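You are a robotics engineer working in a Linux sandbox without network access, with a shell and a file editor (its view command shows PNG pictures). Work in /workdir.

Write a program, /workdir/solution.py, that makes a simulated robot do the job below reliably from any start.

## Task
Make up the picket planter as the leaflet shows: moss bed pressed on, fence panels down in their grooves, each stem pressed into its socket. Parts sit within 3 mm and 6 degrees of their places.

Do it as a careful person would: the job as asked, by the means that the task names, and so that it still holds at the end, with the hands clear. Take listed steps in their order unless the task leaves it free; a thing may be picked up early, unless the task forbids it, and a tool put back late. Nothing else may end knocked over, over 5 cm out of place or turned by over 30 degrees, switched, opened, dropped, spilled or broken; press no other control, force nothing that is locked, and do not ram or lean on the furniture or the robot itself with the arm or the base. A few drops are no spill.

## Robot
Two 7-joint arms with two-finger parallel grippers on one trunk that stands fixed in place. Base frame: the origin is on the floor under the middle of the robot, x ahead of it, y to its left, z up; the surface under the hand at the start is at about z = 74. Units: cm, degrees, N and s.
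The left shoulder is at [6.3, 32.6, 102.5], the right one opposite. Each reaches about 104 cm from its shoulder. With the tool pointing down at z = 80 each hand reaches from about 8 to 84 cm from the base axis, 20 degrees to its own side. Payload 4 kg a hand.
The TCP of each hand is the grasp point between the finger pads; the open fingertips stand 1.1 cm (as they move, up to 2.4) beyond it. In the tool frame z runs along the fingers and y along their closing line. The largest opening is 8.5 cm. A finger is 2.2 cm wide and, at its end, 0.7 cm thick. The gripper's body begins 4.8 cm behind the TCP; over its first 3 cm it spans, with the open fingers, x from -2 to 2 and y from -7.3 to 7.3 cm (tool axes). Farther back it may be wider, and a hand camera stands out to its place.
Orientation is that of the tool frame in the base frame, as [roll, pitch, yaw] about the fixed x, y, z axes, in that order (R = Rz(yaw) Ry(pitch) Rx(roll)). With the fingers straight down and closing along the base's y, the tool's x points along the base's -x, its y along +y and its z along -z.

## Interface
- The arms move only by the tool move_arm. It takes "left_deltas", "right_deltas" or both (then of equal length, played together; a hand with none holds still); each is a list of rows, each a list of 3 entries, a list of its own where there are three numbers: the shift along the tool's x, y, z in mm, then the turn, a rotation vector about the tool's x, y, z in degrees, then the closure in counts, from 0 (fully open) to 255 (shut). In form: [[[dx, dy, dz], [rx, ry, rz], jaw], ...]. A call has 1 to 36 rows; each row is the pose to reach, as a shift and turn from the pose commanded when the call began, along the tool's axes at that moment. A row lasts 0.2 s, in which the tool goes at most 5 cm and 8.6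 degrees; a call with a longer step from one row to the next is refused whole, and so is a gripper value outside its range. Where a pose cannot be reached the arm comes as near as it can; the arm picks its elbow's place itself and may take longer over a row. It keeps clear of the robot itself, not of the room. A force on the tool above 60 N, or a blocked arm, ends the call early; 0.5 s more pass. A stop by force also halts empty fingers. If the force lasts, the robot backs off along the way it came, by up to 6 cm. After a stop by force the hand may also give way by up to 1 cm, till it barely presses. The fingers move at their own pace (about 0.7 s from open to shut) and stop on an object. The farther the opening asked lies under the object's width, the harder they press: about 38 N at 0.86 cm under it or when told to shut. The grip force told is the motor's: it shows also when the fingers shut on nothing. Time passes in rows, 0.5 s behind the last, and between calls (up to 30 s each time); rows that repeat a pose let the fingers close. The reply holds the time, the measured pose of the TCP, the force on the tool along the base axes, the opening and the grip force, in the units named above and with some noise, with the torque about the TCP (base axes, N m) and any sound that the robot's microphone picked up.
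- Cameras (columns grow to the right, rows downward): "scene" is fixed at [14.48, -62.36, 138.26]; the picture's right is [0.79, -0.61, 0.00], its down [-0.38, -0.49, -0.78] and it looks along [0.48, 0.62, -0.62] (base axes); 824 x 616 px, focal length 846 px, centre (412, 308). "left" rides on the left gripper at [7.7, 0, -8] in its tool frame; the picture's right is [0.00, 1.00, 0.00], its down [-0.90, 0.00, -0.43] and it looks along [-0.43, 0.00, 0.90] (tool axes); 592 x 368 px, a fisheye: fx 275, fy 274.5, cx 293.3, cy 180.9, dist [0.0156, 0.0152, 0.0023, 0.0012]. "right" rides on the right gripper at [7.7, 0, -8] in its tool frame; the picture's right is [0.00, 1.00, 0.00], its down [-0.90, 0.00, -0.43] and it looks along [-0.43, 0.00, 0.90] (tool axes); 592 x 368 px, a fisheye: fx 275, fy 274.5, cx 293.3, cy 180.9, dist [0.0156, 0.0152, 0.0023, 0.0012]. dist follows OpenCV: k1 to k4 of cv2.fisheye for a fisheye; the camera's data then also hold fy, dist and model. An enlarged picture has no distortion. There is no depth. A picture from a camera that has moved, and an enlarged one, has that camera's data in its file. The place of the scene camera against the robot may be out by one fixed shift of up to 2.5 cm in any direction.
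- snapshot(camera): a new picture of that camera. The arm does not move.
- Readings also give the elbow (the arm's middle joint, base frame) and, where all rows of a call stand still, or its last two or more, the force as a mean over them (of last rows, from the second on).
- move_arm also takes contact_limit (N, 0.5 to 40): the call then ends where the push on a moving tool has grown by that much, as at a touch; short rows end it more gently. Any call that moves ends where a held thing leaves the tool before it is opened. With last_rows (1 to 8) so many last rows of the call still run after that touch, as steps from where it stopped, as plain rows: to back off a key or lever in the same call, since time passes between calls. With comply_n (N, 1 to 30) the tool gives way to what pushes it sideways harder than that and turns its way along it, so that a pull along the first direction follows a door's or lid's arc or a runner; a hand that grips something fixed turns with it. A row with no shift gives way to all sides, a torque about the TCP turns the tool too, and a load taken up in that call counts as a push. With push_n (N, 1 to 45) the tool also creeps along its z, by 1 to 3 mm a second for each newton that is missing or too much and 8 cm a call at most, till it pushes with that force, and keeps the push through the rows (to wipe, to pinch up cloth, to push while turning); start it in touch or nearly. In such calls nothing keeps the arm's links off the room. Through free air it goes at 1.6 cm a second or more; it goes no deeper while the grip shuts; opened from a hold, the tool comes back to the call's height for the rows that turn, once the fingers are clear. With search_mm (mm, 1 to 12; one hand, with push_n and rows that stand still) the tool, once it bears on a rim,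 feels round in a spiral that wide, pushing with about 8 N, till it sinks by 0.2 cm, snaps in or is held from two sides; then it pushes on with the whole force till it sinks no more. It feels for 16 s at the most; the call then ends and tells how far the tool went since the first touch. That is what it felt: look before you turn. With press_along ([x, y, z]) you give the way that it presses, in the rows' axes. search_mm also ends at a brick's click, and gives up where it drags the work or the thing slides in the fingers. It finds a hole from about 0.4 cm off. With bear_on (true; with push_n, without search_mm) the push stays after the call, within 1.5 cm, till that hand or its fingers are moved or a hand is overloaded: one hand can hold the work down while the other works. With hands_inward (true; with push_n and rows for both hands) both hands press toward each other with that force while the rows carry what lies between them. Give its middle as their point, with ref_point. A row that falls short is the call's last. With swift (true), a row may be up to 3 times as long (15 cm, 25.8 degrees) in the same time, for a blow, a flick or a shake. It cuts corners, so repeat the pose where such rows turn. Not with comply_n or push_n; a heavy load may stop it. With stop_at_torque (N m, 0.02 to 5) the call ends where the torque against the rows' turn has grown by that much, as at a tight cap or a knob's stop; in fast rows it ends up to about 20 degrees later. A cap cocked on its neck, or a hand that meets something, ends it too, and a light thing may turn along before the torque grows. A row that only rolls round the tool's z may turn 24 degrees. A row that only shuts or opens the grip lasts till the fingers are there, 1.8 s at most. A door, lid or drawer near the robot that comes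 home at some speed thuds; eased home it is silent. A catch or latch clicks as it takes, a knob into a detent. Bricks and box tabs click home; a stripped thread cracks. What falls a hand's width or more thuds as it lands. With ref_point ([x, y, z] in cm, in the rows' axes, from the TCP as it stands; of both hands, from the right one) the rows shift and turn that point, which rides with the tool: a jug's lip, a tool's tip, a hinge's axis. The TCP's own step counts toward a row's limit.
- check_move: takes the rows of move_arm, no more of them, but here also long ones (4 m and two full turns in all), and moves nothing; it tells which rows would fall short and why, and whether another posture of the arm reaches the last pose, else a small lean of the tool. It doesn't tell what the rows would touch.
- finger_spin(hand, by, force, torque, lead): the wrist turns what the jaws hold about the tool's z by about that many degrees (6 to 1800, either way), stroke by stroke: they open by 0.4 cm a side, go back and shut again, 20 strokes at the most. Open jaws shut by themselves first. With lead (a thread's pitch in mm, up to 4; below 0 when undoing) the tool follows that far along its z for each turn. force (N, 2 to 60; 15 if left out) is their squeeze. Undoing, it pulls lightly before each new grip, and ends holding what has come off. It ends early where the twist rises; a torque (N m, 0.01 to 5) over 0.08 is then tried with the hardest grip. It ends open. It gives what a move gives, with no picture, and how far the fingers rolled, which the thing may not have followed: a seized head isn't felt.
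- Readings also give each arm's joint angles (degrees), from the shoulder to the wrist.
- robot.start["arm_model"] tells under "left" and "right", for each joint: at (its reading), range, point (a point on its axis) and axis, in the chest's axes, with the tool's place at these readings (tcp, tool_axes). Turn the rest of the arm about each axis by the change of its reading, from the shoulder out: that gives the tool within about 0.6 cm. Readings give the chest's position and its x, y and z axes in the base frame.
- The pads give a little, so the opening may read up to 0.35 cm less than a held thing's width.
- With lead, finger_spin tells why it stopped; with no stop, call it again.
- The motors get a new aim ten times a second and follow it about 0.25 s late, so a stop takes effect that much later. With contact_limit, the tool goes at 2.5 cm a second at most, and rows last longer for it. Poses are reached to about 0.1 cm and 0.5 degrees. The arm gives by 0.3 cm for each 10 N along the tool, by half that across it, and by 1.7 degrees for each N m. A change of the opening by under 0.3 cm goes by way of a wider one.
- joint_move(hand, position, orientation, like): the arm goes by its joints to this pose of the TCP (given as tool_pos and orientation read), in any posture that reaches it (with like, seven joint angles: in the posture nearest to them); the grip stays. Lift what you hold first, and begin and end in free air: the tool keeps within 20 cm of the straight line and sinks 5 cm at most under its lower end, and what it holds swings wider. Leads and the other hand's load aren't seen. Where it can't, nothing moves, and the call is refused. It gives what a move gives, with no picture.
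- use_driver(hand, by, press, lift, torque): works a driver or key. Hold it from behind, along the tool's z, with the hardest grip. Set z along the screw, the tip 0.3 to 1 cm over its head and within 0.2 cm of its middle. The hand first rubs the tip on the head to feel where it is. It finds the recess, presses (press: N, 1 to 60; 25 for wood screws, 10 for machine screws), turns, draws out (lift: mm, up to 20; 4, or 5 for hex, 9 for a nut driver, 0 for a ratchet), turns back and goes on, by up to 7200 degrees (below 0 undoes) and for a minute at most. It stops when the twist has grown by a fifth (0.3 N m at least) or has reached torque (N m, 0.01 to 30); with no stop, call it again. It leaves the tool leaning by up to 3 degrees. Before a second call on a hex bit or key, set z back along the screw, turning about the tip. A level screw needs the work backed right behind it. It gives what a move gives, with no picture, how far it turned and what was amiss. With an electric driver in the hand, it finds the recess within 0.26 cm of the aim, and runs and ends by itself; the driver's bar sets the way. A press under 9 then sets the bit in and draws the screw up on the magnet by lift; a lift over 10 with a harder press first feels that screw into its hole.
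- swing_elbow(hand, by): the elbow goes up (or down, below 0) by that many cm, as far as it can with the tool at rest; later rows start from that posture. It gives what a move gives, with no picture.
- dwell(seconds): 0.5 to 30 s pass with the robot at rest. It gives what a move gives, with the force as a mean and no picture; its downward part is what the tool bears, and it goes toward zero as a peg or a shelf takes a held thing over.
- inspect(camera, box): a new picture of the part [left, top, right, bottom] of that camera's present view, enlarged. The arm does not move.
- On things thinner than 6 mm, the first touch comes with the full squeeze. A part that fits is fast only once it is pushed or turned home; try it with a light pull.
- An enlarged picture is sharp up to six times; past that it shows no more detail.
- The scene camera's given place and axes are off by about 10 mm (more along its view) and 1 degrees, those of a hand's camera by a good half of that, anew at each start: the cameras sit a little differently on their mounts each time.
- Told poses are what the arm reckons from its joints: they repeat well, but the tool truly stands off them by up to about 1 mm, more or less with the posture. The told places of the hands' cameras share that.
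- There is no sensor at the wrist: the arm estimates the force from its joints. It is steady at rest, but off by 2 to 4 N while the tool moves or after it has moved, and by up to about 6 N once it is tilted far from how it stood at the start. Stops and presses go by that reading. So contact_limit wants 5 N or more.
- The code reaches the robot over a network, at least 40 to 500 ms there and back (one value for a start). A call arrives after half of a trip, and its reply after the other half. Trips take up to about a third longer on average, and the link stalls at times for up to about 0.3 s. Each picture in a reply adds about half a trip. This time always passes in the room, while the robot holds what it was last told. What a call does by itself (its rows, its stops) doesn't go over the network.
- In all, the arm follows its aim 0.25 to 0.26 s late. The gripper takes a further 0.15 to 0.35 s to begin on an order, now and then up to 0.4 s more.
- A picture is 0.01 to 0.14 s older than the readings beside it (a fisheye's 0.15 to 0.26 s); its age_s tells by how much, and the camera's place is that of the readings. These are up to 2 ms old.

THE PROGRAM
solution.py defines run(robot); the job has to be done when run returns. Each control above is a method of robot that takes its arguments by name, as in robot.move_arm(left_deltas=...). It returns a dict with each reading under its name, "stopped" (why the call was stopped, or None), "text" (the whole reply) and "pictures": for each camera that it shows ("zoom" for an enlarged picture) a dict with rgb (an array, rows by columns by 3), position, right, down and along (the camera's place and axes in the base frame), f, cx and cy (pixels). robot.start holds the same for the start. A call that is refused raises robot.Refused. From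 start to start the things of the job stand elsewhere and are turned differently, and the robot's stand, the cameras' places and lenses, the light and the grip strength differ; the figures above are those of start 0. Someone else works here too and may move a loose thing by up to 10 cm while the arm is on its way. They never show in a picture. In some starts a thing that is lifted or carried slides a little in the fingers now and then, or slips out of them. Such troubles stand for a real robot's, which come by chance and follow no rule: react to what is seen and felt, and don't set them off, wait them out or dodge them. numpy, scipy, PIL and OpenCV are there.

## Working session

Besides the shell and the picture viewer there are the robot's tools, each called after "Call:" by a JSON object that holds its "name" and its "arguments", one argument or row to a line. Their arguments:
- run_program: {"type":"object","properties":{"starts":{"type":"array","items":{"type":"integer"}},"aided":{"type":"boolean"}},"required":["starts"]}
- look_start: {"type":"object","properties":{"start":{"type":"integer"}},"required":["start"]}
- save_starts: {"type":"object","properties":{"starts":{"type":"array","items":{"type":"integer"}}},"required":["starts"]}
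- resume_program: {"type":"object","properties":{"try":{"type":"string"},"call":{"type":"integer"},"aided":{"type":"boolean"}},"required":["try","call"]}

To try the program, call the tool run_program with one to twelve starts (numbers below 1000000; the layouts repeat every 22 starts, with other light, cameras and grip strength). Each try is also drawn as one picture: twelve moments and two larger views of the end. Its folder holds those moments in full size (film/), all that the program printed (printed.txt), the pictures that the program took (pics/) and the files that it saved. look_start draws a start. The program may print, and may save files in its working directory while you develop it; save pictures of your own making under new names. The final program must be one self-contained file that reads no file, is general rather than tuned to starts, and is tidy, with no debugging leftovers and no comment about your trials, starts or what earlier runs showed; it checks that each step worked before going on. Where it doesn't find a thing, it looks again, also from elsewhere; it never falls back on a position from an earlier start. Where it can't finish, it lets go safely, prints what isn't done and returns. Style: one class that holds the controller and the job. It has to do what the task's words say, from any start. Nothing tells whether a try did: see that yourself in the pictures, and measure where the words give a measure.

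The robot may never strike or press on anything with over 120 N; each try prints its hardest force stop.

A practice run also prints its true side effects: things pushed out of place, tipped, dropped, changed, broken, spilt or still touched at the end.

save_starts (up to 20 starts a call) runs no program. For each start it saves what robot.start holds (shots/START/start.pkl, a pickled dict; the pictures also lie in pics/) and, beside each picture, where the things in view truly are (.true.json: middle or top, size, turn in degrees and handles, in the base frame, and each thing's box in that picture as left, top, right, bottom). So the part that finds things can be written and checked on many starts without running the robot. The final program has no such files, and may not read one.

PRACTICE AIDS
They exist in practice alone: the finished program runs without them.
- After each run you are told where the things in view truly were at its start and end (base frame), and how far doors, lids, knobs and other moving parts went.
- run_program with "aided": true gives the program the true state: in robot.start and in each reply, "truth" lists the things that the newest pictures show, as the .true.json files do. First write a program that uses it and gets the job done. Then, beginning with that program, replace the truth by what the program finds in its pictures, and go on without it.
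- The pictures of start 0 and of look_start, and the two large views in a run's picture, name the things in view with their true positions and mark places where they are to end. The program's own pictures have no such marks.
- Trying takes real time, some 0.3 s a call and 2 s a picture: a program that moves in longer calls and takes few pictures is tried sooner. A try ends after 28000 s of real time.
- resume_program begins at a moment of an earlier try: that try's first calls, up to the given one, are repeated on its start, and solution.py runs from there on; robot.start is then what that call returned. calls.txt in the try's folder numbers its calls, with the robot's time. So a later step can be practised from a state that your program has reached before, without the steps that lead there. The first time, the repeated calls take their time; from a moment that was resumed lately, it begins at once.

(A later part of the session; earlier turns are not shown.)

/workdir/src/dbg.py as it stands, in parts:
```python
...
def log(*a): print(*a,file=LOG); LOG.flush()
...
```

Call:
{"name": "run_program", "arguments": {
  "starts": [48,51,64,74],
  "aided": true
}}

```text
start 48: the program ran to its end; ended at 1317 s after 635 calls; force stops 0; side effects: none; picture: runs/019_start48/film.png
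truly, at the start (base frame, cm): long fence panel middle [53.0, 35.5, 78.1], turned 0.0 degrees; long fence panel middle [53.0, 31.3, 78.1], turned 0.0 degrees; long fence panel middle [53.0, 27.1, 78.1], turned 0.0 degrees; long fence panel middle [53.0, 22.9, 78.1], turned 0.0 degrees; short fence panel middle [53.0, 18.7, 78.1], turned 0.0 degrees; short fence panel middle [53.0, 14.5, 78.1], turned 0.0 degrees; moss bed middle [70.7, -4.6, 76.9], turned 92.0 degrees; red tulip middle [58.0, -29.5, 81.7], turned -90.0 degrees; grass tuft middle [68.4, -39.7, 76.3], turned -106.0 degrees; yellow tulip middle [58.0, -36.0, 82.3], turned -90.0 degrees; yellow tulip middle [47.5, -42.5, 82.3], turned -90.0 degrees; grass tuft middle [60.3, -24.9, 76.3], turned -125.0 degrees; red tulip middle [47.5, -36.0, 81.7], turned -90.0 degrees; planter base middle [52.0, -5.0, 79.0], turned -90.0 degrees; planter kit board middle [56.0, -5.0, 75.4], turned -90.0 degrees; planter leaflet middle [90.3, 2.1, 87.3], turned -75.0 degrees
truly, at the end (base frame, cm): long fence panel middle [48.4, -12.5, 79.7], turned -90.0 degrees; long fence panel middle [48.4, 2.6, 79.7], turned 90.0 degrees; long fence panel middle [55.6, -12.5, 79.7], turned 90.0 degrees; long fence panel middle [55.6, 2.6, 79.7], turned 90.0 degrees; short fence panel middle [53.0, 18.7, 78.1], turned 0.0 degrees; short fence panel middle [53.0, 14.5, 78.1], turned 0.0 degrees; moss bed middle [52.0, -5.0, 78.5], turned 90.0 degrees; red tulip middle [58.0, -29.5, 81.7], turned -90.0 degrees; grass tuft middle [68.4, -39.7, 76.3], turned -106.0 degrees; yellow tulip middle [58.0, -36.0, 82.3], turned -90.0 degrees; yellow tulip middle [47.5, -42.5, 82.3], turned -90.0 degrees; grass tuft middle [60.2, -24.9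, 76.3], turned -125.0 degrees; red tulip middle [47.5, -36.0, 81.7], turned -90.0 degrees
Setback: the long panel was dropped for practice.
Setback: the long panel was dropped for practice.
Setback: the long panel was missed by the fingers.
Setback: the long panel was dropped for practice.
Setback: the long panel was dropped for practice.
Setback: the long panel slipped out of the fingers.
The planter is made up.

start 51: the program ran to its end; ended at 1208 s after 506 calls; force stops 0; side effects: none; picture: runs/019_start51/film.png
truly, at the start (base frame, cm): long fence panel middle [43.0, 25.5, 78.1], turned 0.0 degrees; long fence panel middle [43.0, 21.3, 78.1], turned 0.0 degrees; long fence panel middle [43.0, 17.1, 78.1], turned 0.0 degrees; long fence panel middle [43.0, 12.9, 78.1], turned 0.0 degrees; short fence panel middle [43.0, 8.7, 78.1], turned 0.0 degrees; short fence panel middle [43.0, 4.5, 78.1], turned 0.0 degrees; moss bed middle [57.7, -7.0, 76.9], turned 64.0 degrees; red tulip middle [48.0, -39.5, 81.7], turned -90.0 degrees; grass tuft middle [57.0, -41.9, 76.3], turned -165.0 degrees; yellow tulip middle [48.0, -46.0, 82.3], turned -90.0 degrees; yellow tulip middle [37.5, -52.5, 82.3], turned -90.0 degrees; grass tuft middle [33.4, -10.0, 76.3], turned -20.0 degrees; red tulip middle [37.5, -46.0, 81.7], turned -90.0 degrees; planter base middle [42.0, -15.0, 79.0], turned -90.0 degrees; planter kit board middle [46.0, -15.0, 75.4], turned -90.0 degrees
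truly, at the end (base frame, cm): long fence panel middle [38.4, -7.4, 79.7], turned 90.0 degrees; long fence panel middle [38.5, -22.6, 79.7], turned -90.0 degrees; long fence panel middle [45.7, -22.6, 79.7], turned -90.0 degrees; long fence panel middle [45.6, -7.4, 79.7], turned 90.0 degrees; short fence panel middle [43.0, 8.5, 78.1], turned 0.0 degrees; short fence panel middle [43.0, 4.5, 78.1], turned 0.0 degrees; moss bed middle [42.1, -15.0, 78.5], turned 90.0 degrees; red tulip middle [48.0, -39.5, 81.7], turned -90.0 degrees; grass tuft middle [57.0, -41.9, 76.3], turned -165.0 degrees; yellow tulip middle [48.0, -46.0, 82.3], turned -90.0 degrees; yellow tulip middle [37.5, -52.5, 82.3], turned -90.0 degrees; grass tuft middle [33.4, -10.0, 76.3], turned -20.0 degrees; red tulip middle [37.5, -46.0, 81.7], turned -90.0 degrees
Setback: the long panel was dropped for practice.
Setback: the long panel was dropped for practice.
Setback: the long panel could not be made out in the hand.
Setback: the long panel was dropped for practice.
Setback: the long panel was dropped for practice.
The planter is made up.

start 64: the program ran to its end; ended at 1241 s after 605 calls; force stops 0; side effects: none; picture: runs/019_start64/film.png
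truly, at the start (base frame, cm): long fence panel middle [48.0, 30.5, 78.1], turned 0.0 degrees; long fence panel middle [48.0, 26.3, 78.1], turned 0.0 degrees; long fence panel middle [48.0, 22.1, 78.1], turned 0.0 degrees; long fence panel middle [48.0, 17.9, 78.1], turned 0.0 degrees; short fence panel middle [48.0, 13.7, 78.1], turned 0.0 degrees; short fence panel middle [48.0, 9.5, 78.1], turned 0.0 degrees; moss bed middle [62.5, -30.0, 76.9], turned 74.0 degrees; red tulip middle [53.0, -34.5, 81.7], turned -90.0 degrees; grass tuft middle [57.2, -54.5, 76.0], turned 164.0 degrees; yellow tulip middle [53.0, -41.0, 82.3], turned -90.0 degrees; yellow tulip middle [42.5, -47.5, 82.3], turned -90.0 degrees; grass tuft middle [35.2, -36.2, 76.0], turned 28.0 degrees; red tulip middle [42.5, -41.0, 81.7], turned -90.0 degrees; planter base middle [47.0, -10.0, 79.0], turned -90.0 degrees; planter kit board middle [51.0, -10.0, 75.4], turned -90.0 degrees
truly, at the end (base frame, cm): long fence panel middle [43.4, -17.6, 79.7], turned 90.0 degrees; long fence panel middle [43.4, -2.4, 79.7], turned -90.0 degrees; long fence panel middle [50.6, -17.6, 79.7], turned -90.0 degrees; long fence panel middle [50.6, -2.4, 79.7], turned -90.0 degrees; short fence panel middle [48.0, 13.7, 78.1], turned 0.0 degrees; short fence panel middle [48.0, 9.5, 78.1], turned 0.0 degrees; moss bed middle [47.0, -10.0, 78.5], turned 90.0 degrees; red tulip middle [53.0, -34.5, 81.7], turned -90.0 degrees; grass tuft middle [57.2, -54.5, 76.0], turned 164.0 degrees; yellow tulip middle [53.0, -41.0, 82.3], turned -90.0 degrees; yellow tulip middle [42.5, -47.5, 82.3], turned -90.0 degrees; grass tuft middle [35.2, -36.2, 76.0], turned 28.0 degrees; red tulip middle [42.5, -41.0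, 81.7], turned -90.0 degrees
Setback: the long panel was dropped for practice.
Setback: the long panel was dropped for practice.
Setback: the long panel slipped out of the fingers.
Setback: the long panel was dropped for practice.
Setback: the long panel was dropped for practice.
Setback: the long panel was missed by the fingers.
The planter is made up.

start 74: the program ran to its end; ended at 2012 s after 938 calls; force stops 0; side effects: none; picture: runs/019_start74/film.png
truly, at the start (base frame, cm): long fence panel middle [43.0, 30.5, 78.1], turned 0.0 degrees; long fence panel middle [43.0, 26.3, 78.1], turned 0.0 degrees; long fence panel middle [43.0, 22.1, 78.1], turned 0.0 degrees; long fence panel middle [43.0, 17.9, 78.1], turned 0.0 degrees; short fence panel middle [43.0, 13.7, 78.1], turned 0.0 degrees; short fence panel middle [43.0, 9.5, 78.1], turned 0.0 degrees; moss bed middle [61.5, -9.4, 76.9], turned 82.0 degrees; red tulip middle [48.0, -34.5, 81.7], turned -90.0 degrees; grass tuft middle [34.0, -31.7, 76.3], turned 1.0 degrees; yellow tulip middle [48.0, -41.0, 82.3], turned -90.0 degrees; yellow tulip middle [37.5, -47.5, 82.3], turned -90.0 degrees; grass tuft middle [32.8, -38.8, 76.3], turned -146.0 degrees; red tulip middle [37.5, -41.0, 81.7], turned -90.0 degrees; planter base middle [42.0, -10.0, 79.0], turned -90.0 degrees; planter kit board middle [46.0, -10.0, 75.4], turned -90.0 degrees; planter leaflet middle [80.0, -16.0, 87.3], turned -85.0 degrees
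truly, at the end (base frame, cm): long fence panel middle [43.0, 30.5, 78.1], turned 0.0 degrees; long fence panel middle [43.0, 26.3, 78.1], turned 0.0 degrees; long fence panel middle [45.6, -17.6, 79.7], turned 90.0 degrees; long fence panel middle [54.2, 21.3, 75.4], turned 180.0 degrees; short fence panel middle [43.0, 13.7, 78.1], turned 0.0 degrees; short fence panel middle [43.0, 9.5, 78.1], turned 0.0 degrees; moss bed middle [42.0, -10.0, 78.5], turned 90.0 degrees; red tulip middle [48.0, -34.5, 81.7], turned -90.0 degrees; grass tuft middle [34.0, -31.7, 76.3], turned 1.0 degrees; yellow tulip middle [48.0, -41.0, 82.3], turned -90.0 degrees; yellow tulip middle [37.5, -47.5, 82.3], turned -90.0 degrees; grass tuft middle [32.8, -38.8, 76.3], turned -146.0 degrees; red tulip middle [37.5, -41.0, 81.7], turned -90.0 degrees
Setback: the long panel was dropped for practice.
Setback: the long panel was dropped for practice.
Setback: the long panel did not go home.
Setback: the long panel could not be handed over.
Setback: the long panel could not be handed over.
Setback: the long panel did not go home.
Setback: the long panel was missed by the fingers.
Setback: the long panel did not go home.
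Setback: the long panel did not go home.
Setback: the long panel did not go home.
Setback: the long panel did not go home.
Setback: the long panel did not go home.
Setback: the long panel did not go home.
Setback: the long panel slipped out of the fingers.
Setback: the right hand did not get through.
Setback: the right hand did not get through.
Setback: the long panel did not go home.
Not done: 3 x long panel, 2 x short panel, 2 x yellow tulip, 2 x grass tuft, 2 x red tulip
```

```bash
cd /workdir && cat > lg.sh <<'E'
#!/bin/bash
grep -v "scan\|  aim\|^parts\|calibrate\|planter base\|^     [a-z]\|  got" runs/$1/log.txt | sed -e 's/RuntimeError//; s/long panel/LP/g; s/contact_limit/cl/; s/  */ /g; s/ [0-9.]*s$//' | cut -c1-${2:-165}
E
chmod +x lg.sh; ./lg.sh 019_start74 | sed -n 9,75p
```

```text
 pressed left [0. 0. 1.6] z [-0. -0.01 -1. ] heard: snap
== LP call 84 t=194.0 cpu 26
 pick left merit 70.6 at [0. 0. 6.14] w 0.32 cost 0.0 z [ 0. -0. -1.] x [1. 0. 0.] call 87
 fit [22] l [0.99] moved [0.35 0.11] LP [43.05 17.98 78.2 ] yaw 0.1 tilt 0.0 true d=[-0.05 -0.08 -0.1 ] yaw 0.0 tilt 0
 shut 0.32 [0.9, 0.9, 2.6]
 DROP low LP [42.81 17.37 80.85] yaw -1.1 tilt 5.4 true d=[-0.01 0.03 -0.15] yaw -1.0 tilt 6 call 93
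!! ('the LP was dropped for practice') call 94 view 22
 search [23, 32] 1 [0.43] LP [43.24 18.75 76.27] yaw -91.4 tilt 82.0 true d=[-0.04 0.05 0.53] yaw -2.0 tilt 90
 fit [33, 34, 35] l [0.49 0.56 0.55] moved [1.04 7.65] LP [43.28 18.31 76.82] yaw -91.6 tilt 89.6 true d=[-0.08 0.49 -0.02] yaw -2.0 tilt 90
== LP call 146 t=329.3 cpu 47
 fit [38, 39, 40] l [0.54 0.61 0.54] moved [0.36 0.65] LP [43.24 17.96 76.81] yaw -91.5 tilt 90.2 true d=[-0.04 0.84 -0.01] yaw -2.0 tilt 90
 pick left merit 78.0 at [0. 0. 6.14] w 0.32 cost 0.0 z [ 0. -0. -1.] x [1. 0. 0.] call 155
 fit [41] l [0.98] moved [0.22 0.19] LP [43.03 22.12 78.2 ] yaw 0.2 tilt 0.0 true d=[-0.03 -0.02 -0.1 ] yaw 0.0 tilt 0
 shut 0.32 [2.3, 3.0, 1.7]
 DROP hover LP [ 45.96 -17.41 86.58] yaw 90.0 tilt 0.5 true d=[-0.06 0.01 -0.08] yaw 90.0 tilt 0 call 162
!! ('the LP was dropped for practice') call 163 view 41
 search [42, 51] 1 [0.11] LP [ 46.01 -17.33 85.61] yaw 89.3 tilt 7.2 true d=[-0.21 -0.47 -1.91] yaw 89.0 tilt 9
 fit [52, 53, 54] r [0.8 0.54 0.75] moved [ 1.78 10.02] LP [ 45.92 -17.86 83.93] yaw 89.6 tilt 9.0 true d=[-0.12 0.06 -0.23] yaw 89.0 tilt 9
== LP call 215 t=470.3 cpu 61
 fit [57, 58, 59] r [0.82 0.76 0.82] moved [0.22 0.53] LP [ 45.97 -17.67 83.94] yaw 89.3 tilt 9.4 true d=[-0.17 -0.13 -0.24] yaw 89.0 tilt 9
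 pick right merit 85.5 at [0.63 0. 6.34] w 0.32 cost 7.5 z [-0.05 -0.1 -0.99] x [-0. 0.99 -0.1 ] call 223
 fit [60] r [0.58] moved [0.13 1.92] LP [ 45.92 -17.78 83.94] yaw 91.2 tilt 9.4 true d=[-0.12 -0.02 -0.24] yaw 89.0 tilt 9
 shut 0.32 [-3.3, 1.3, 1.9]
 meas [61, 62] [0.71 0.88 0.77 0.85 0.86 0.88] grip [ 0.1 0.06 0.09 0.09 -0.28 0.04] base [-0.08 -0.03 0.25] w [0.18 0.09 0.05]
 off [0.1 0.1 6.56] [-0.34 0.02 -0.36] true d=[-0.23 -0.12 -0.17] yaw 90.0 tilt 0
 meas [63, 64] [0.71 0.87 0.78 0.92 0.83 0.87] grip [ 0.02 0.01 -0.07 0.06 0.05 -0.06] base [-0.02 0.04 0.05] w [0.16 0.13 0.11]
 off [0.06 0.04 6.88] [0.11 0.09 0.15] true d=[-0.17 -0.18 -0.23] yaw 90.0 tilt 0
 #239 move r True {'step': 0.15, 'cl': 6} left [0.02 0.06 0.01] 0.3 F [-0.5, -0.3, 1.4] w 0.32 
 meas [65, 66] [0.59 0.87 0.77 0.85 0.79 0.89] grip [-0.04 0.01 -0. 0.03 -0.02 0.07] base [-0. -0.02 0.01] w [0.16 0.12 0.12]
 off [-0.01 -0.06 3.69] [0.19 0.01 0.15] true d=[-0.2 -0.06 -0.16] yaw 90.0 tilt 0
 #243 move r True {'step': 0.07, 'cl': 6} left [-0.03 -0.01 -0.07] 0.3 F [2.2, 0.1, 0.8] w 0.32 
 pressed right [ 3.6 -7.6 1.6] z [ 0. -0.26 -0.97] 
== LP call 245 t=529.2 cpu 66
 fit [67, 68, 69] l [0.75 0.62 0.5 ] moved [0.02 0.07] LP [43.23 17.95 76.8 ] yaw -91.5 tilt 90.2 true d=[-0.03 0.85 0. ] yaw -2.0 tilt 90
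 pick left merit 26.7 at [5.64 1.97 3. ] w 6.0 cost 40 z [-0. 0. -1.] x [ 1. -0.03 -0. ] call 254
 fit [70] l [0.64] moved [0.02 0.03] LP [43.23 17.94 76.8 ] yaw -91.5 tilt 90.2 true d=[-0.03 0.86 0. ] yaw -2.0 tilt 90
 #258 move l True {'step': 0.08, 'cl': 6} left [-0.02 -0.03 -0.02] 0.1 F [1.2, 2.8, 2.6] w 7.25 
 shut 5.84 [0.4, 3.1, 2.9]
 pick right merit 179.5 at [-0.63 0. 6.34] w 0.32 cost 7.5 z [-0.31 0.71 -0.63] x [ 0.94 0.17 -0.28] call 264
 fit [71, 72] r [0.85 0.52] moved [0.35 2.13] LP [ 49.38 2.14 105.81] yaw -52.0 tilt 57.0 true d=[-0.28 0.06 -0.11] yaw 21.0 tilt 123
 shut 0.32 [0.1, 1.2, 1.7]
== LP call 272 t=597.8 cpu 73
 meas [73, 74] [0.86 0.67 0.66 1. 0.89 0.96] grip [ 0.2 0.01 -0.71 -0.02 0.09 0.17] base [ 0.04 0.07 -0.01] w [0.1 0.05 0.13]
 off [-0.14 -0.05 7.7 ] [ 0.23 0.07 -0.34] true d=[-0.2 -0.14 -0.96] yaw 90.0 tilt 180
 meas [75, 76] [0.82 0.69 0.76 0.9 0.89 0.77] grip [-0. 0.01 -0. 0. -0.01 -0.12] base [-0.02 -0.01 -0.01] w [0.1 0.05 0.12]
 off [0.06 0.03 6.89] [-0.08 0.13 0.04] true d=[-0.19 -0.12 -1.03] yaw 90.0 tilt 180
 #284 move_arm stopped in row 6 (right hand): the force on the tool changed by as much as was asked; the commanded pose now lies on the row's line, as far along as t
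 #284 move r False {'step': 0.15, 'cl': 6} left [-0.06 -0.06 -1.4 ] 0.5 F [-1.6, 1.0, -0.1] w 0.32 
 meas [77, 78] [0.78 0.65 0.66 0.8 0.85 0.58] grip [-0.05 0. 0. 0. 0.26 0.16] base [ 0.01 0.01 -0.01] w [0.1 0.03 0.1 ]
 off [0.04 0.07 5.1 ] [ 0.68 0.18 -0.37] true d=[-0.18 -0.13 -1.04] yaw 90.0 tilt 179
 meas [79, 80] [0.86 0.7 0.72 0.99 0.91 0.81] grip [ 0.01 -0. 0.01 -0. -0.13 -0.08] base [ 0.01 -0.02 -0.01] w [0.12 0.04 0.11]
 off [-0.01 0.03 6.85] [ 0.45 0.16 -0.2 ] true d=[-0.15 -0.09 -0.98] yaw 90.0 tilt 180
 #292 move_arm stopped in row 5 (right hand): the force on the tool changed by as much as was asked; the commanded pose now lies on the row's line, as far along as t
 #292 move r False {'step': 0.15, 'cl': 6} left [-0.03 -0.04 -1.43] 0.6 F [-0.5, 1.3, 0.1] w 0.32 
 meas [81, 82] [0.85 0.64 0.61 0.85 0.87 0.63] grip [ 0. -0.02 -0. -0. 0.09 0.05] base [-0.03 0.03 -0. ] w [0.09 0.04 0.1 ]
 off [0.01 0.07 5.14] [0.44 0.17 0.26] true d=[-0.14 -0.15 -0.96] yaw 91.0 tilt 180
!! ('the LP did not go home') call 295 view 82
== LP call 301 t=646.7 cpu 78
!! ('the LP could not be handed over') call 301 view 82
== LP call 305 t=651.0 cpu 78
!! ('the LP could not be handed over') call 305 view 82
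 #312 move_arm stopped in row 6 (right hand): the force on the tool changed by as much as was asked; the commanded pose now lies on the row's line, as far along as t
 #312 move r False {'step': 0.2, 'cl': 6} left [-0.01 0.02 -0.62] 0.1 F [-0.8, 0.6, 0.7] w 0.32 
 laid LP [ 54.7 -45.46 80.61] yaw 59.7 tilt 14.9 true d=[-0.5 -0.44 -2.51] yaw 60.0 tilt 180 call 314
 search [83, 92] 1 [0.21] LP [ 55. -46.02 78.7 ] yaw 61.5 tilt 9.1 true d=[-0.8 0.12 -0.6 ] yaw 60.0 tilt 180
 fit [93, 94, 95] r [0.58 0.59 0.81] moved [1.03 8.76] LP [ 54.43 -46.03 78.91] yaw 60.3 tilt 0.7 true d=[-0.23 0.13 -0.81] yaw 60.0 tilt 180
== LP call 363 t=756.5 cpu 88
```

```bash
cd /workdir && ls && wc -l src/*.py && cat build.sh drop.sh && cat src/head.py src/geo.py src/body.py
```

```text
CAL.pkl
LF.pkl
MT.pkl
PS.pkl
build.sh
dev.py
drop.sh
e1.py
e2.py
e3.py
e4.py
ed.py
fake.py
fall.py
final.py
lg.sh
lib1.py
mont.py
old
pics
rep.py
runs
shots
solution.py
src
start0
t.out
t.py
t1.py
t2.py
t3.py
t4.py
t5.py
topv.py
v
why.py
   82 src/body.py
   83 src/dbg.py
   27 src/drop.py
  154 src/find.py
  175 src/geo.py
   21 src/head.py
  851 src/job.py
  166 src/parts.py
  101 src/pic.py
 1660 total
#!/bin/bash
cd /workdir
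python - "$1" <<'P'
import sys
s="\n\n\n".join(open(f'src/{f}.py').read().strip() for f in 'head geo body pic parts find job'.split())+"\n"
open('final.py','w').write(s)
open('solution.py','w').write(s+(open('src/dbg.py').read() if sys.argv[1]!='final' else ''))
P
#!/bin/bash
cd /workdir; ./build.sh; echo "$1" >> solution.py; cat src/drop.py >> solution.py
"""Make up the picket planter: moss bed, fence panels, tulips and grass tufts.

The hand cameras are calibrated on the planter base and find the parts. One hand sets each part while
the other watches, so the part is measured against the base before it goes in and after.
Units are cm and degrees; poses are 4 x 4 matrices.
"""
from collections import namedtuple
from functools import cache
from itertools import product
from types import SimpleNamespace

import cv2
import numpy as np
from numpy.linalg import inv, norm
from scipy import ndimage
from scipy.sparse.csgraph import dijkstra
from scipy.spatial import ConvexHull
from scipy.spatial.transform import Rotation

cv2.setNumThreads(1)

# ---------------------------------------------------------------- geometry

X, Y, Z = np.eye(3)


def unit(v):
    return v / (norm(v, axis=-1, keepdims=True) + 1e-12)


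def turn_of(pose):
    """Rotation vector of a pose."""
    return Rotation.from_matrix(pose[..., :3, :3]).as_rotvec(degrees=True)


def sin(degrees):
    return np.sin(np.radians(degrees))


def cos(degrees):
    return np.cos(np.radians(degrees))


def frame(place=(0, 0, 0), axes=np.eye(3)):
    pose = np.eye(4)
    pose[:3, :3], pose[:3, 3] = axes, place
    return pose


def shift(x=0.0, y=0.0, z=0.0):
    return frame((x, y, z))


def turn(x=0.0, y=0.0, z=0.0):
    return frame(axes=cv2.Rodrigues(np.radians([x, y, z], dtype=float))[0])


def nudge(six):
    return shift(*six[:3]) @ turn(*six[3:])


def nudges(sixes):
    poses = np.tile(np.eye(4), (len(sixes), 1, 1))
    poses[:, :3, :3], poses[:, :3, 3] = Rotation.from_rotvec(sixes[:, 3:], degrees=True).as_matrix(), sixes[:, :3]
    return poses


def nudge_about(point, six):
    return shift(*point) @ nudge(six) @ shift(*-point)


def towards(place, z, x):
    """Pose at a place with the given z axis and its x axis as near to x as can be."""
    z = unit(np.asarray(z, float))
    y = unit(np.cross(z, x))
    return frame(place, np.c_[np.cross(y, z), y, z])


def carry(pose, points):
    return np.asarray(points, float) @ pose[:3, :3].T + pose[:3, 3]


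def apart(a, b):
    """Distance and angle between two poses."""
    return norm(a[:3, 3] - b[:3, 3]), norm(turn_of(inv(a) @ b))


def between(poses, step=4.0):
    """Poses along straight lines through the given ones, a row of move_arm apart, without the first."""
    path = []
    for a, b in zip(poses, poses[1:]):
        distance, angle = apart(a, b)
        count = int(max(distance / step, angle / 8)) + 1
        change = np.r_[(inv(a) @ b)[:3, 3], turn_of(inv(a) @ b)]
        path += [a @ nudge(change * k / count) for k in range(1, count + 1)]


def block(x, y, z):
    """A cuboid given by its spans, as the matrix that maps the cube from -1 to 1 onto it."""
    spans = np.array([x, y, z], float)
    return frame(spans.mean(1), np.diag(abs(spans[:, 1] - spans[:, 0]) / 2))


def about(half):
    return -half, half


def corners(blocks):
    cube = np.array(list(product((-1, 1), (-1, 1), (-1, 1), (1,))))
    return (cube @ np.swapaxes(blocks, -1, -2))[..., :3].reshape(-1, 3)


def grown(blocks, margin):
    sizes = norm(blocks[:, :3, :3], axis=1)
    return blocks * np.c_[1 + margin / sizes, np.ones(len(blocks))][:, None]


def gaps(moving, fixed, enough=2.5):
    """For each set of moving blocks, how far it is at least from all fixed blocks, up to enough."""
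    def separation(axes, a, b):
        reach = abs(axes @ a[..., :3, :3]).sum(-1) + abs(axes @ b[..., :3, :3]).sum(-1)
        return (abs(axes @ (a - b)[..., :3, 3:])[..., 0] - reach).max(-1)

    def sides(blocks):
        return unit(np.swapaxes(blocks[..., :3, :3], -1, -2))

    result = np.full(len(moving), enough)
    which, i, k = np.nonzero(separation(sides(fixed), moving[:, :, None], fixed) < enough)
    a, b = moving[which, i], fixed[k]
    across = unit(np.cross(sides(a)[:, :, None], sides(b)[:, None])).reshape(-1, 9, 3)
    np.minimum.at(result, which, separation(np.concatenate([sides(a), sides(b), across], 1), a, b))
    return result


def screened(points, eye, blocks):
    """Which points have one of the blocks between them and the eye."""
    inverse = inv(blocks)[:, :3]
    start = inverse[..., :3] @ (points + 0.25 * unit(eye - points)).T + inverse[..., 3:]
    rate = (inverse @ np.r_[eye, 1])[..., None] - start + 1e-9
    a, b = (-1 - start) / rate, (1 - start) / rate
    return (np.minimum(a, b).max(1).clip(0) < np.maximum(a, b).min(1).clip(None, 1)).any(0)


def ring(radius, z, centre=(0, 0), sides=20):
    a = np.arange(sides) * 2 * np.pi / sides
    return np.c_[centre[0] + radius * np.cos(a), centre[1] + radius * np.sin(a), np.full(sides, z)]


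def lathe(profile, centre=(0, 0), sides=20):
    return np.vstack([ring(radius, z, centre, sides) for radius, z in profile])


def slab(half_x, half_y, height, radius, bevel):
    """Corner points of a cuboid with rounded upright edges."""
    profile = [(radius - bevel, 0), (radius, bevel), (radius, height - bevel), (radius - bevel, height)]
    return np.vstack([lathe(profile, centre, 12) for centre in product(about(half_x - radius), about(half_y - radius))])


def shape(solids, step, marks=()):
    """Edge samples of a body made of convex solids and of outlines drawn on its faces."""
    edges, planes = [], []
    for owner, points in enumerate(solids):
        hull = ConvexHull(points)
        normals = hull.equations[:, :3]
        planes.append(np.unique(hull.equations.round(5), axis=0))
        for i, k in product(range(len(normals)), range(3)):
            j = hull.neighbors[i, k]
            if j > i and normals[i] @ normals[j] < 0.9999:
                edges.append((*points[np.delete(hull.simplices[i], k)], normals[i], normals[j], owner))
    for outline, normal in marks:
        for a, b in zip(outline, np.roll(outline, 1, axis=0)):
            out = normal + 0.01 * unit(np.cross(normal, b - a))
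            edges.append((a, b, out, out, -1))
    rows = []
    for a, b, n1, n2, owner in edges:
        count = max(1, round(norm(b - a) / step))
        rows += [(a + (b - a) * (k + 0.5) / count, unit(b - a), n1, n2, owner) for k in range(count)]
    columns = zip(("points", "tangent", "n1", "n2", "owner"), map(np.array, zip(*rows)))
    return SimpleNamespace(**dict(columns), planes=planes)


def outline_seen(body, eye):
    """Numbers of the body's edge samples that show from the eye."""
    sight = unit(eye - body.points)
    a, b = (body.n1 * sight).sum(1), (body.n2 * sight).sum(1)
    pick = np.flatnonzero((a * b < 0) | ((body.owner < 0) & (a > 0.2)))
    for owner, faces in enumerate(body.planes):
        depth = body.points[pick] @ faces[:, :3].T + faces[:, 3] - 0.02
        rate = (eye - body.points[pick]) @ faces[:, :3].T + 1e-9
        enter = np.where(rate < 0, -depth / rate, 0).max(1).clip(0)
        leave = np.where(rate > 0, -depth / rate, 1).min(1).clip(None, 1)
        pick = pick[(enter >= leave) | np.isin(body.owner[pick], (owner, -1))]
    return pick


# ---------------------------------------------------------------- the robot

SIDE = {"left": 1, "right": -1}
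OTHER = {"left": "right", "right": "left"}
UPPER_ARM, FOREARM, WRIST = 42.08, 31.44, 30.95
JOINT_LIMITS = np.array([175, 126, 175, 145, 175, 117, 175])
DOWN = turn(x=180)
SHUT, WIDE = 0.0, 8.5
CAMERA = towards((7.7, 0, -8), (-0.4311, 0, 0.9023), Y)
HOUSING = [block(about(3.75), about(3.75), (-13, -8.5)), block(about(4.7), about(4.7), (-36, -13)),
           block((5.6, 9.8), about(1.6), (-12.5, -8.0)), block((-6, -3.5), about(2), (-11.7, -7.8)),
           block((0, 8.5), about(4.5), (-19, -13))]
# tool is the tool's pose in the part's frame. Only a firm grip will do for setting the part.
# feel is how much farther the open fingers go to feel for the ground.
Grip = namedtuple("Grip", "tool width opening cost firm feel")


def fingertip(opening):
    """How far the fingers end beyond the TCP."""
    return np.sqrt(5.7 ** 2 - (opening / 2 - 0.5) ** 2) - 3.25


def gripper(opening):
    """Blocks of the hand in the tool's frame: the six of the fingers first."""
    tip, half = fingertip(opening), opening / 2
    spans = [(1.1, (half, half + 0.7), (tip - 3.75, tip)), (1.1, (half + 0.7, half + 1.35), (tip - 3.75, tip - 0.4)),
             (1.6, (half, half + 2.4), (tip - 6.3, tip - 3.75))]
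    fingers = [block(about(x), side * np.array(y), z) for x, y, z in spans for side in (-1, 1)]
    return np.array(fingers + [block(about(2), about(6.2 + 0.13 * opening), (-10, tip - 6.3))] + HOUSING)


def pad_marks(y, z):
    """The light side faces of the finger pads."""
    face = np.array([(1.1, y[0], z[0]), (1.1, y[1], z[0]), (1.1, y[1], z[1]), (1.1, y[0], z[1])])
    return shape([], 0.1, [(face, X), ((face * [1, -1, 1])[::-1], X)])


PADS = {SHUT: pad_marks((0.095, 0.568), (-1.365, 2.053)), WIDE: pad_marks((4.441, 4.95), (-2.668, 0.759))}


def wrist_of(poses):
    return poses[..., :3, 3] - WRIST * poses[..., :3, 2]


def postures(hand, shoulder, poses):
    """For each tool pose: joint angles with the elbow up, their margin to limits and dead points, and the elbow's place."""
    def bend(direction):
        about_z, about_y = np.arctan2(direction[..., 1], direction[..., 0]), np.arccos(direction[..., 2].clip(-1, 1))
        rotation = Rotation.from_euler("ZY", np.c_[about_z.ravel(), about_y.ravel()]).as_matrix()
        return about_z, about_y, np.swapaxes(rotation.reshape(*about_z.shape, 3, 3), -1, -2)

    side, swivel = SIDE[hand], np.radians(np.arange(-10, 66, 15))[:, None]
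    wrist = (wrist_of(poses) - shoulder)[:, None]
    span, ahead = norm(wrist, axis=-1, keepdims=True), unit(wrist)
    up = unit(Z - ahead * ahead[..., 2:])
    along = (UPPER_ARM ** 2 - FOREARM ** 2 + span ** 2) / (2 * span)
    out = np.cos(swivel) * up + np.sin(swivel) * side * np.cross(up, ahead)
    elbow = along * ahead + np.sqrt((UPPER_ARM ** 2 - along ** 2).clip(0)) * out
    q1, q2, upper = bend(unit(elbow))
    q3, q4, lower = bend((upper @ unit(wrist - elbow)[..., None])[..., 0])
    tool = lower @ upper @ poses[:, None, :3, :3]
    q5, q6, _ = bend(tool[..., 2])
    q7 = np.arctan2(-tool[..., 2, 1], tool[..., 2, 0])
    angles = np.degrees(np.stack([-side * q1, q2, side * q3, q4, side * q5, q6, side * q7], -1))
    margin = np.minimum(JOINT_LIMITS - abs(angles), 40).min(-1)
    lean = np.degrees(np.arccos(ahead[..., 2]) - np.arccos((along[..., 0] / UPPER_ARM).clip(-1, 1)))
    margin = np.minimum(np.min([margin, 1.5 * (angles[..., 3] - 12), 2 * angles[..., 5]], 0), 2 * lean)
    margin = np.where(span[..., 0] < UPPER_ARM + FOREARM, margin, -20)
    best = np.arange(len(poses)), (margin - 9 * abs(swivel[:, 0] - 0.6)).argmax(1)
    return angles[best], margin[best], shoulder + elbow[best]


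def limb(a, b):
    return towards(a, b - a, (1, 0.01, 0)) @ block(about(5), about(5), (-3, norm(b - a) + 3))


def pinch(tip, tilt, width, opening, cost, stance=turn(), firm=True, feel=0.0):
    """A grip with the fingers' ends at tip, leaning about their closing line, all in the stance's frame."""
    tool = stance @ shift(*tip) @ turn(y=tilt) @ DOWN @ shift(z=-fingertip(width))
    return Grip(tool, width, opening, cost, firm, feel)
```

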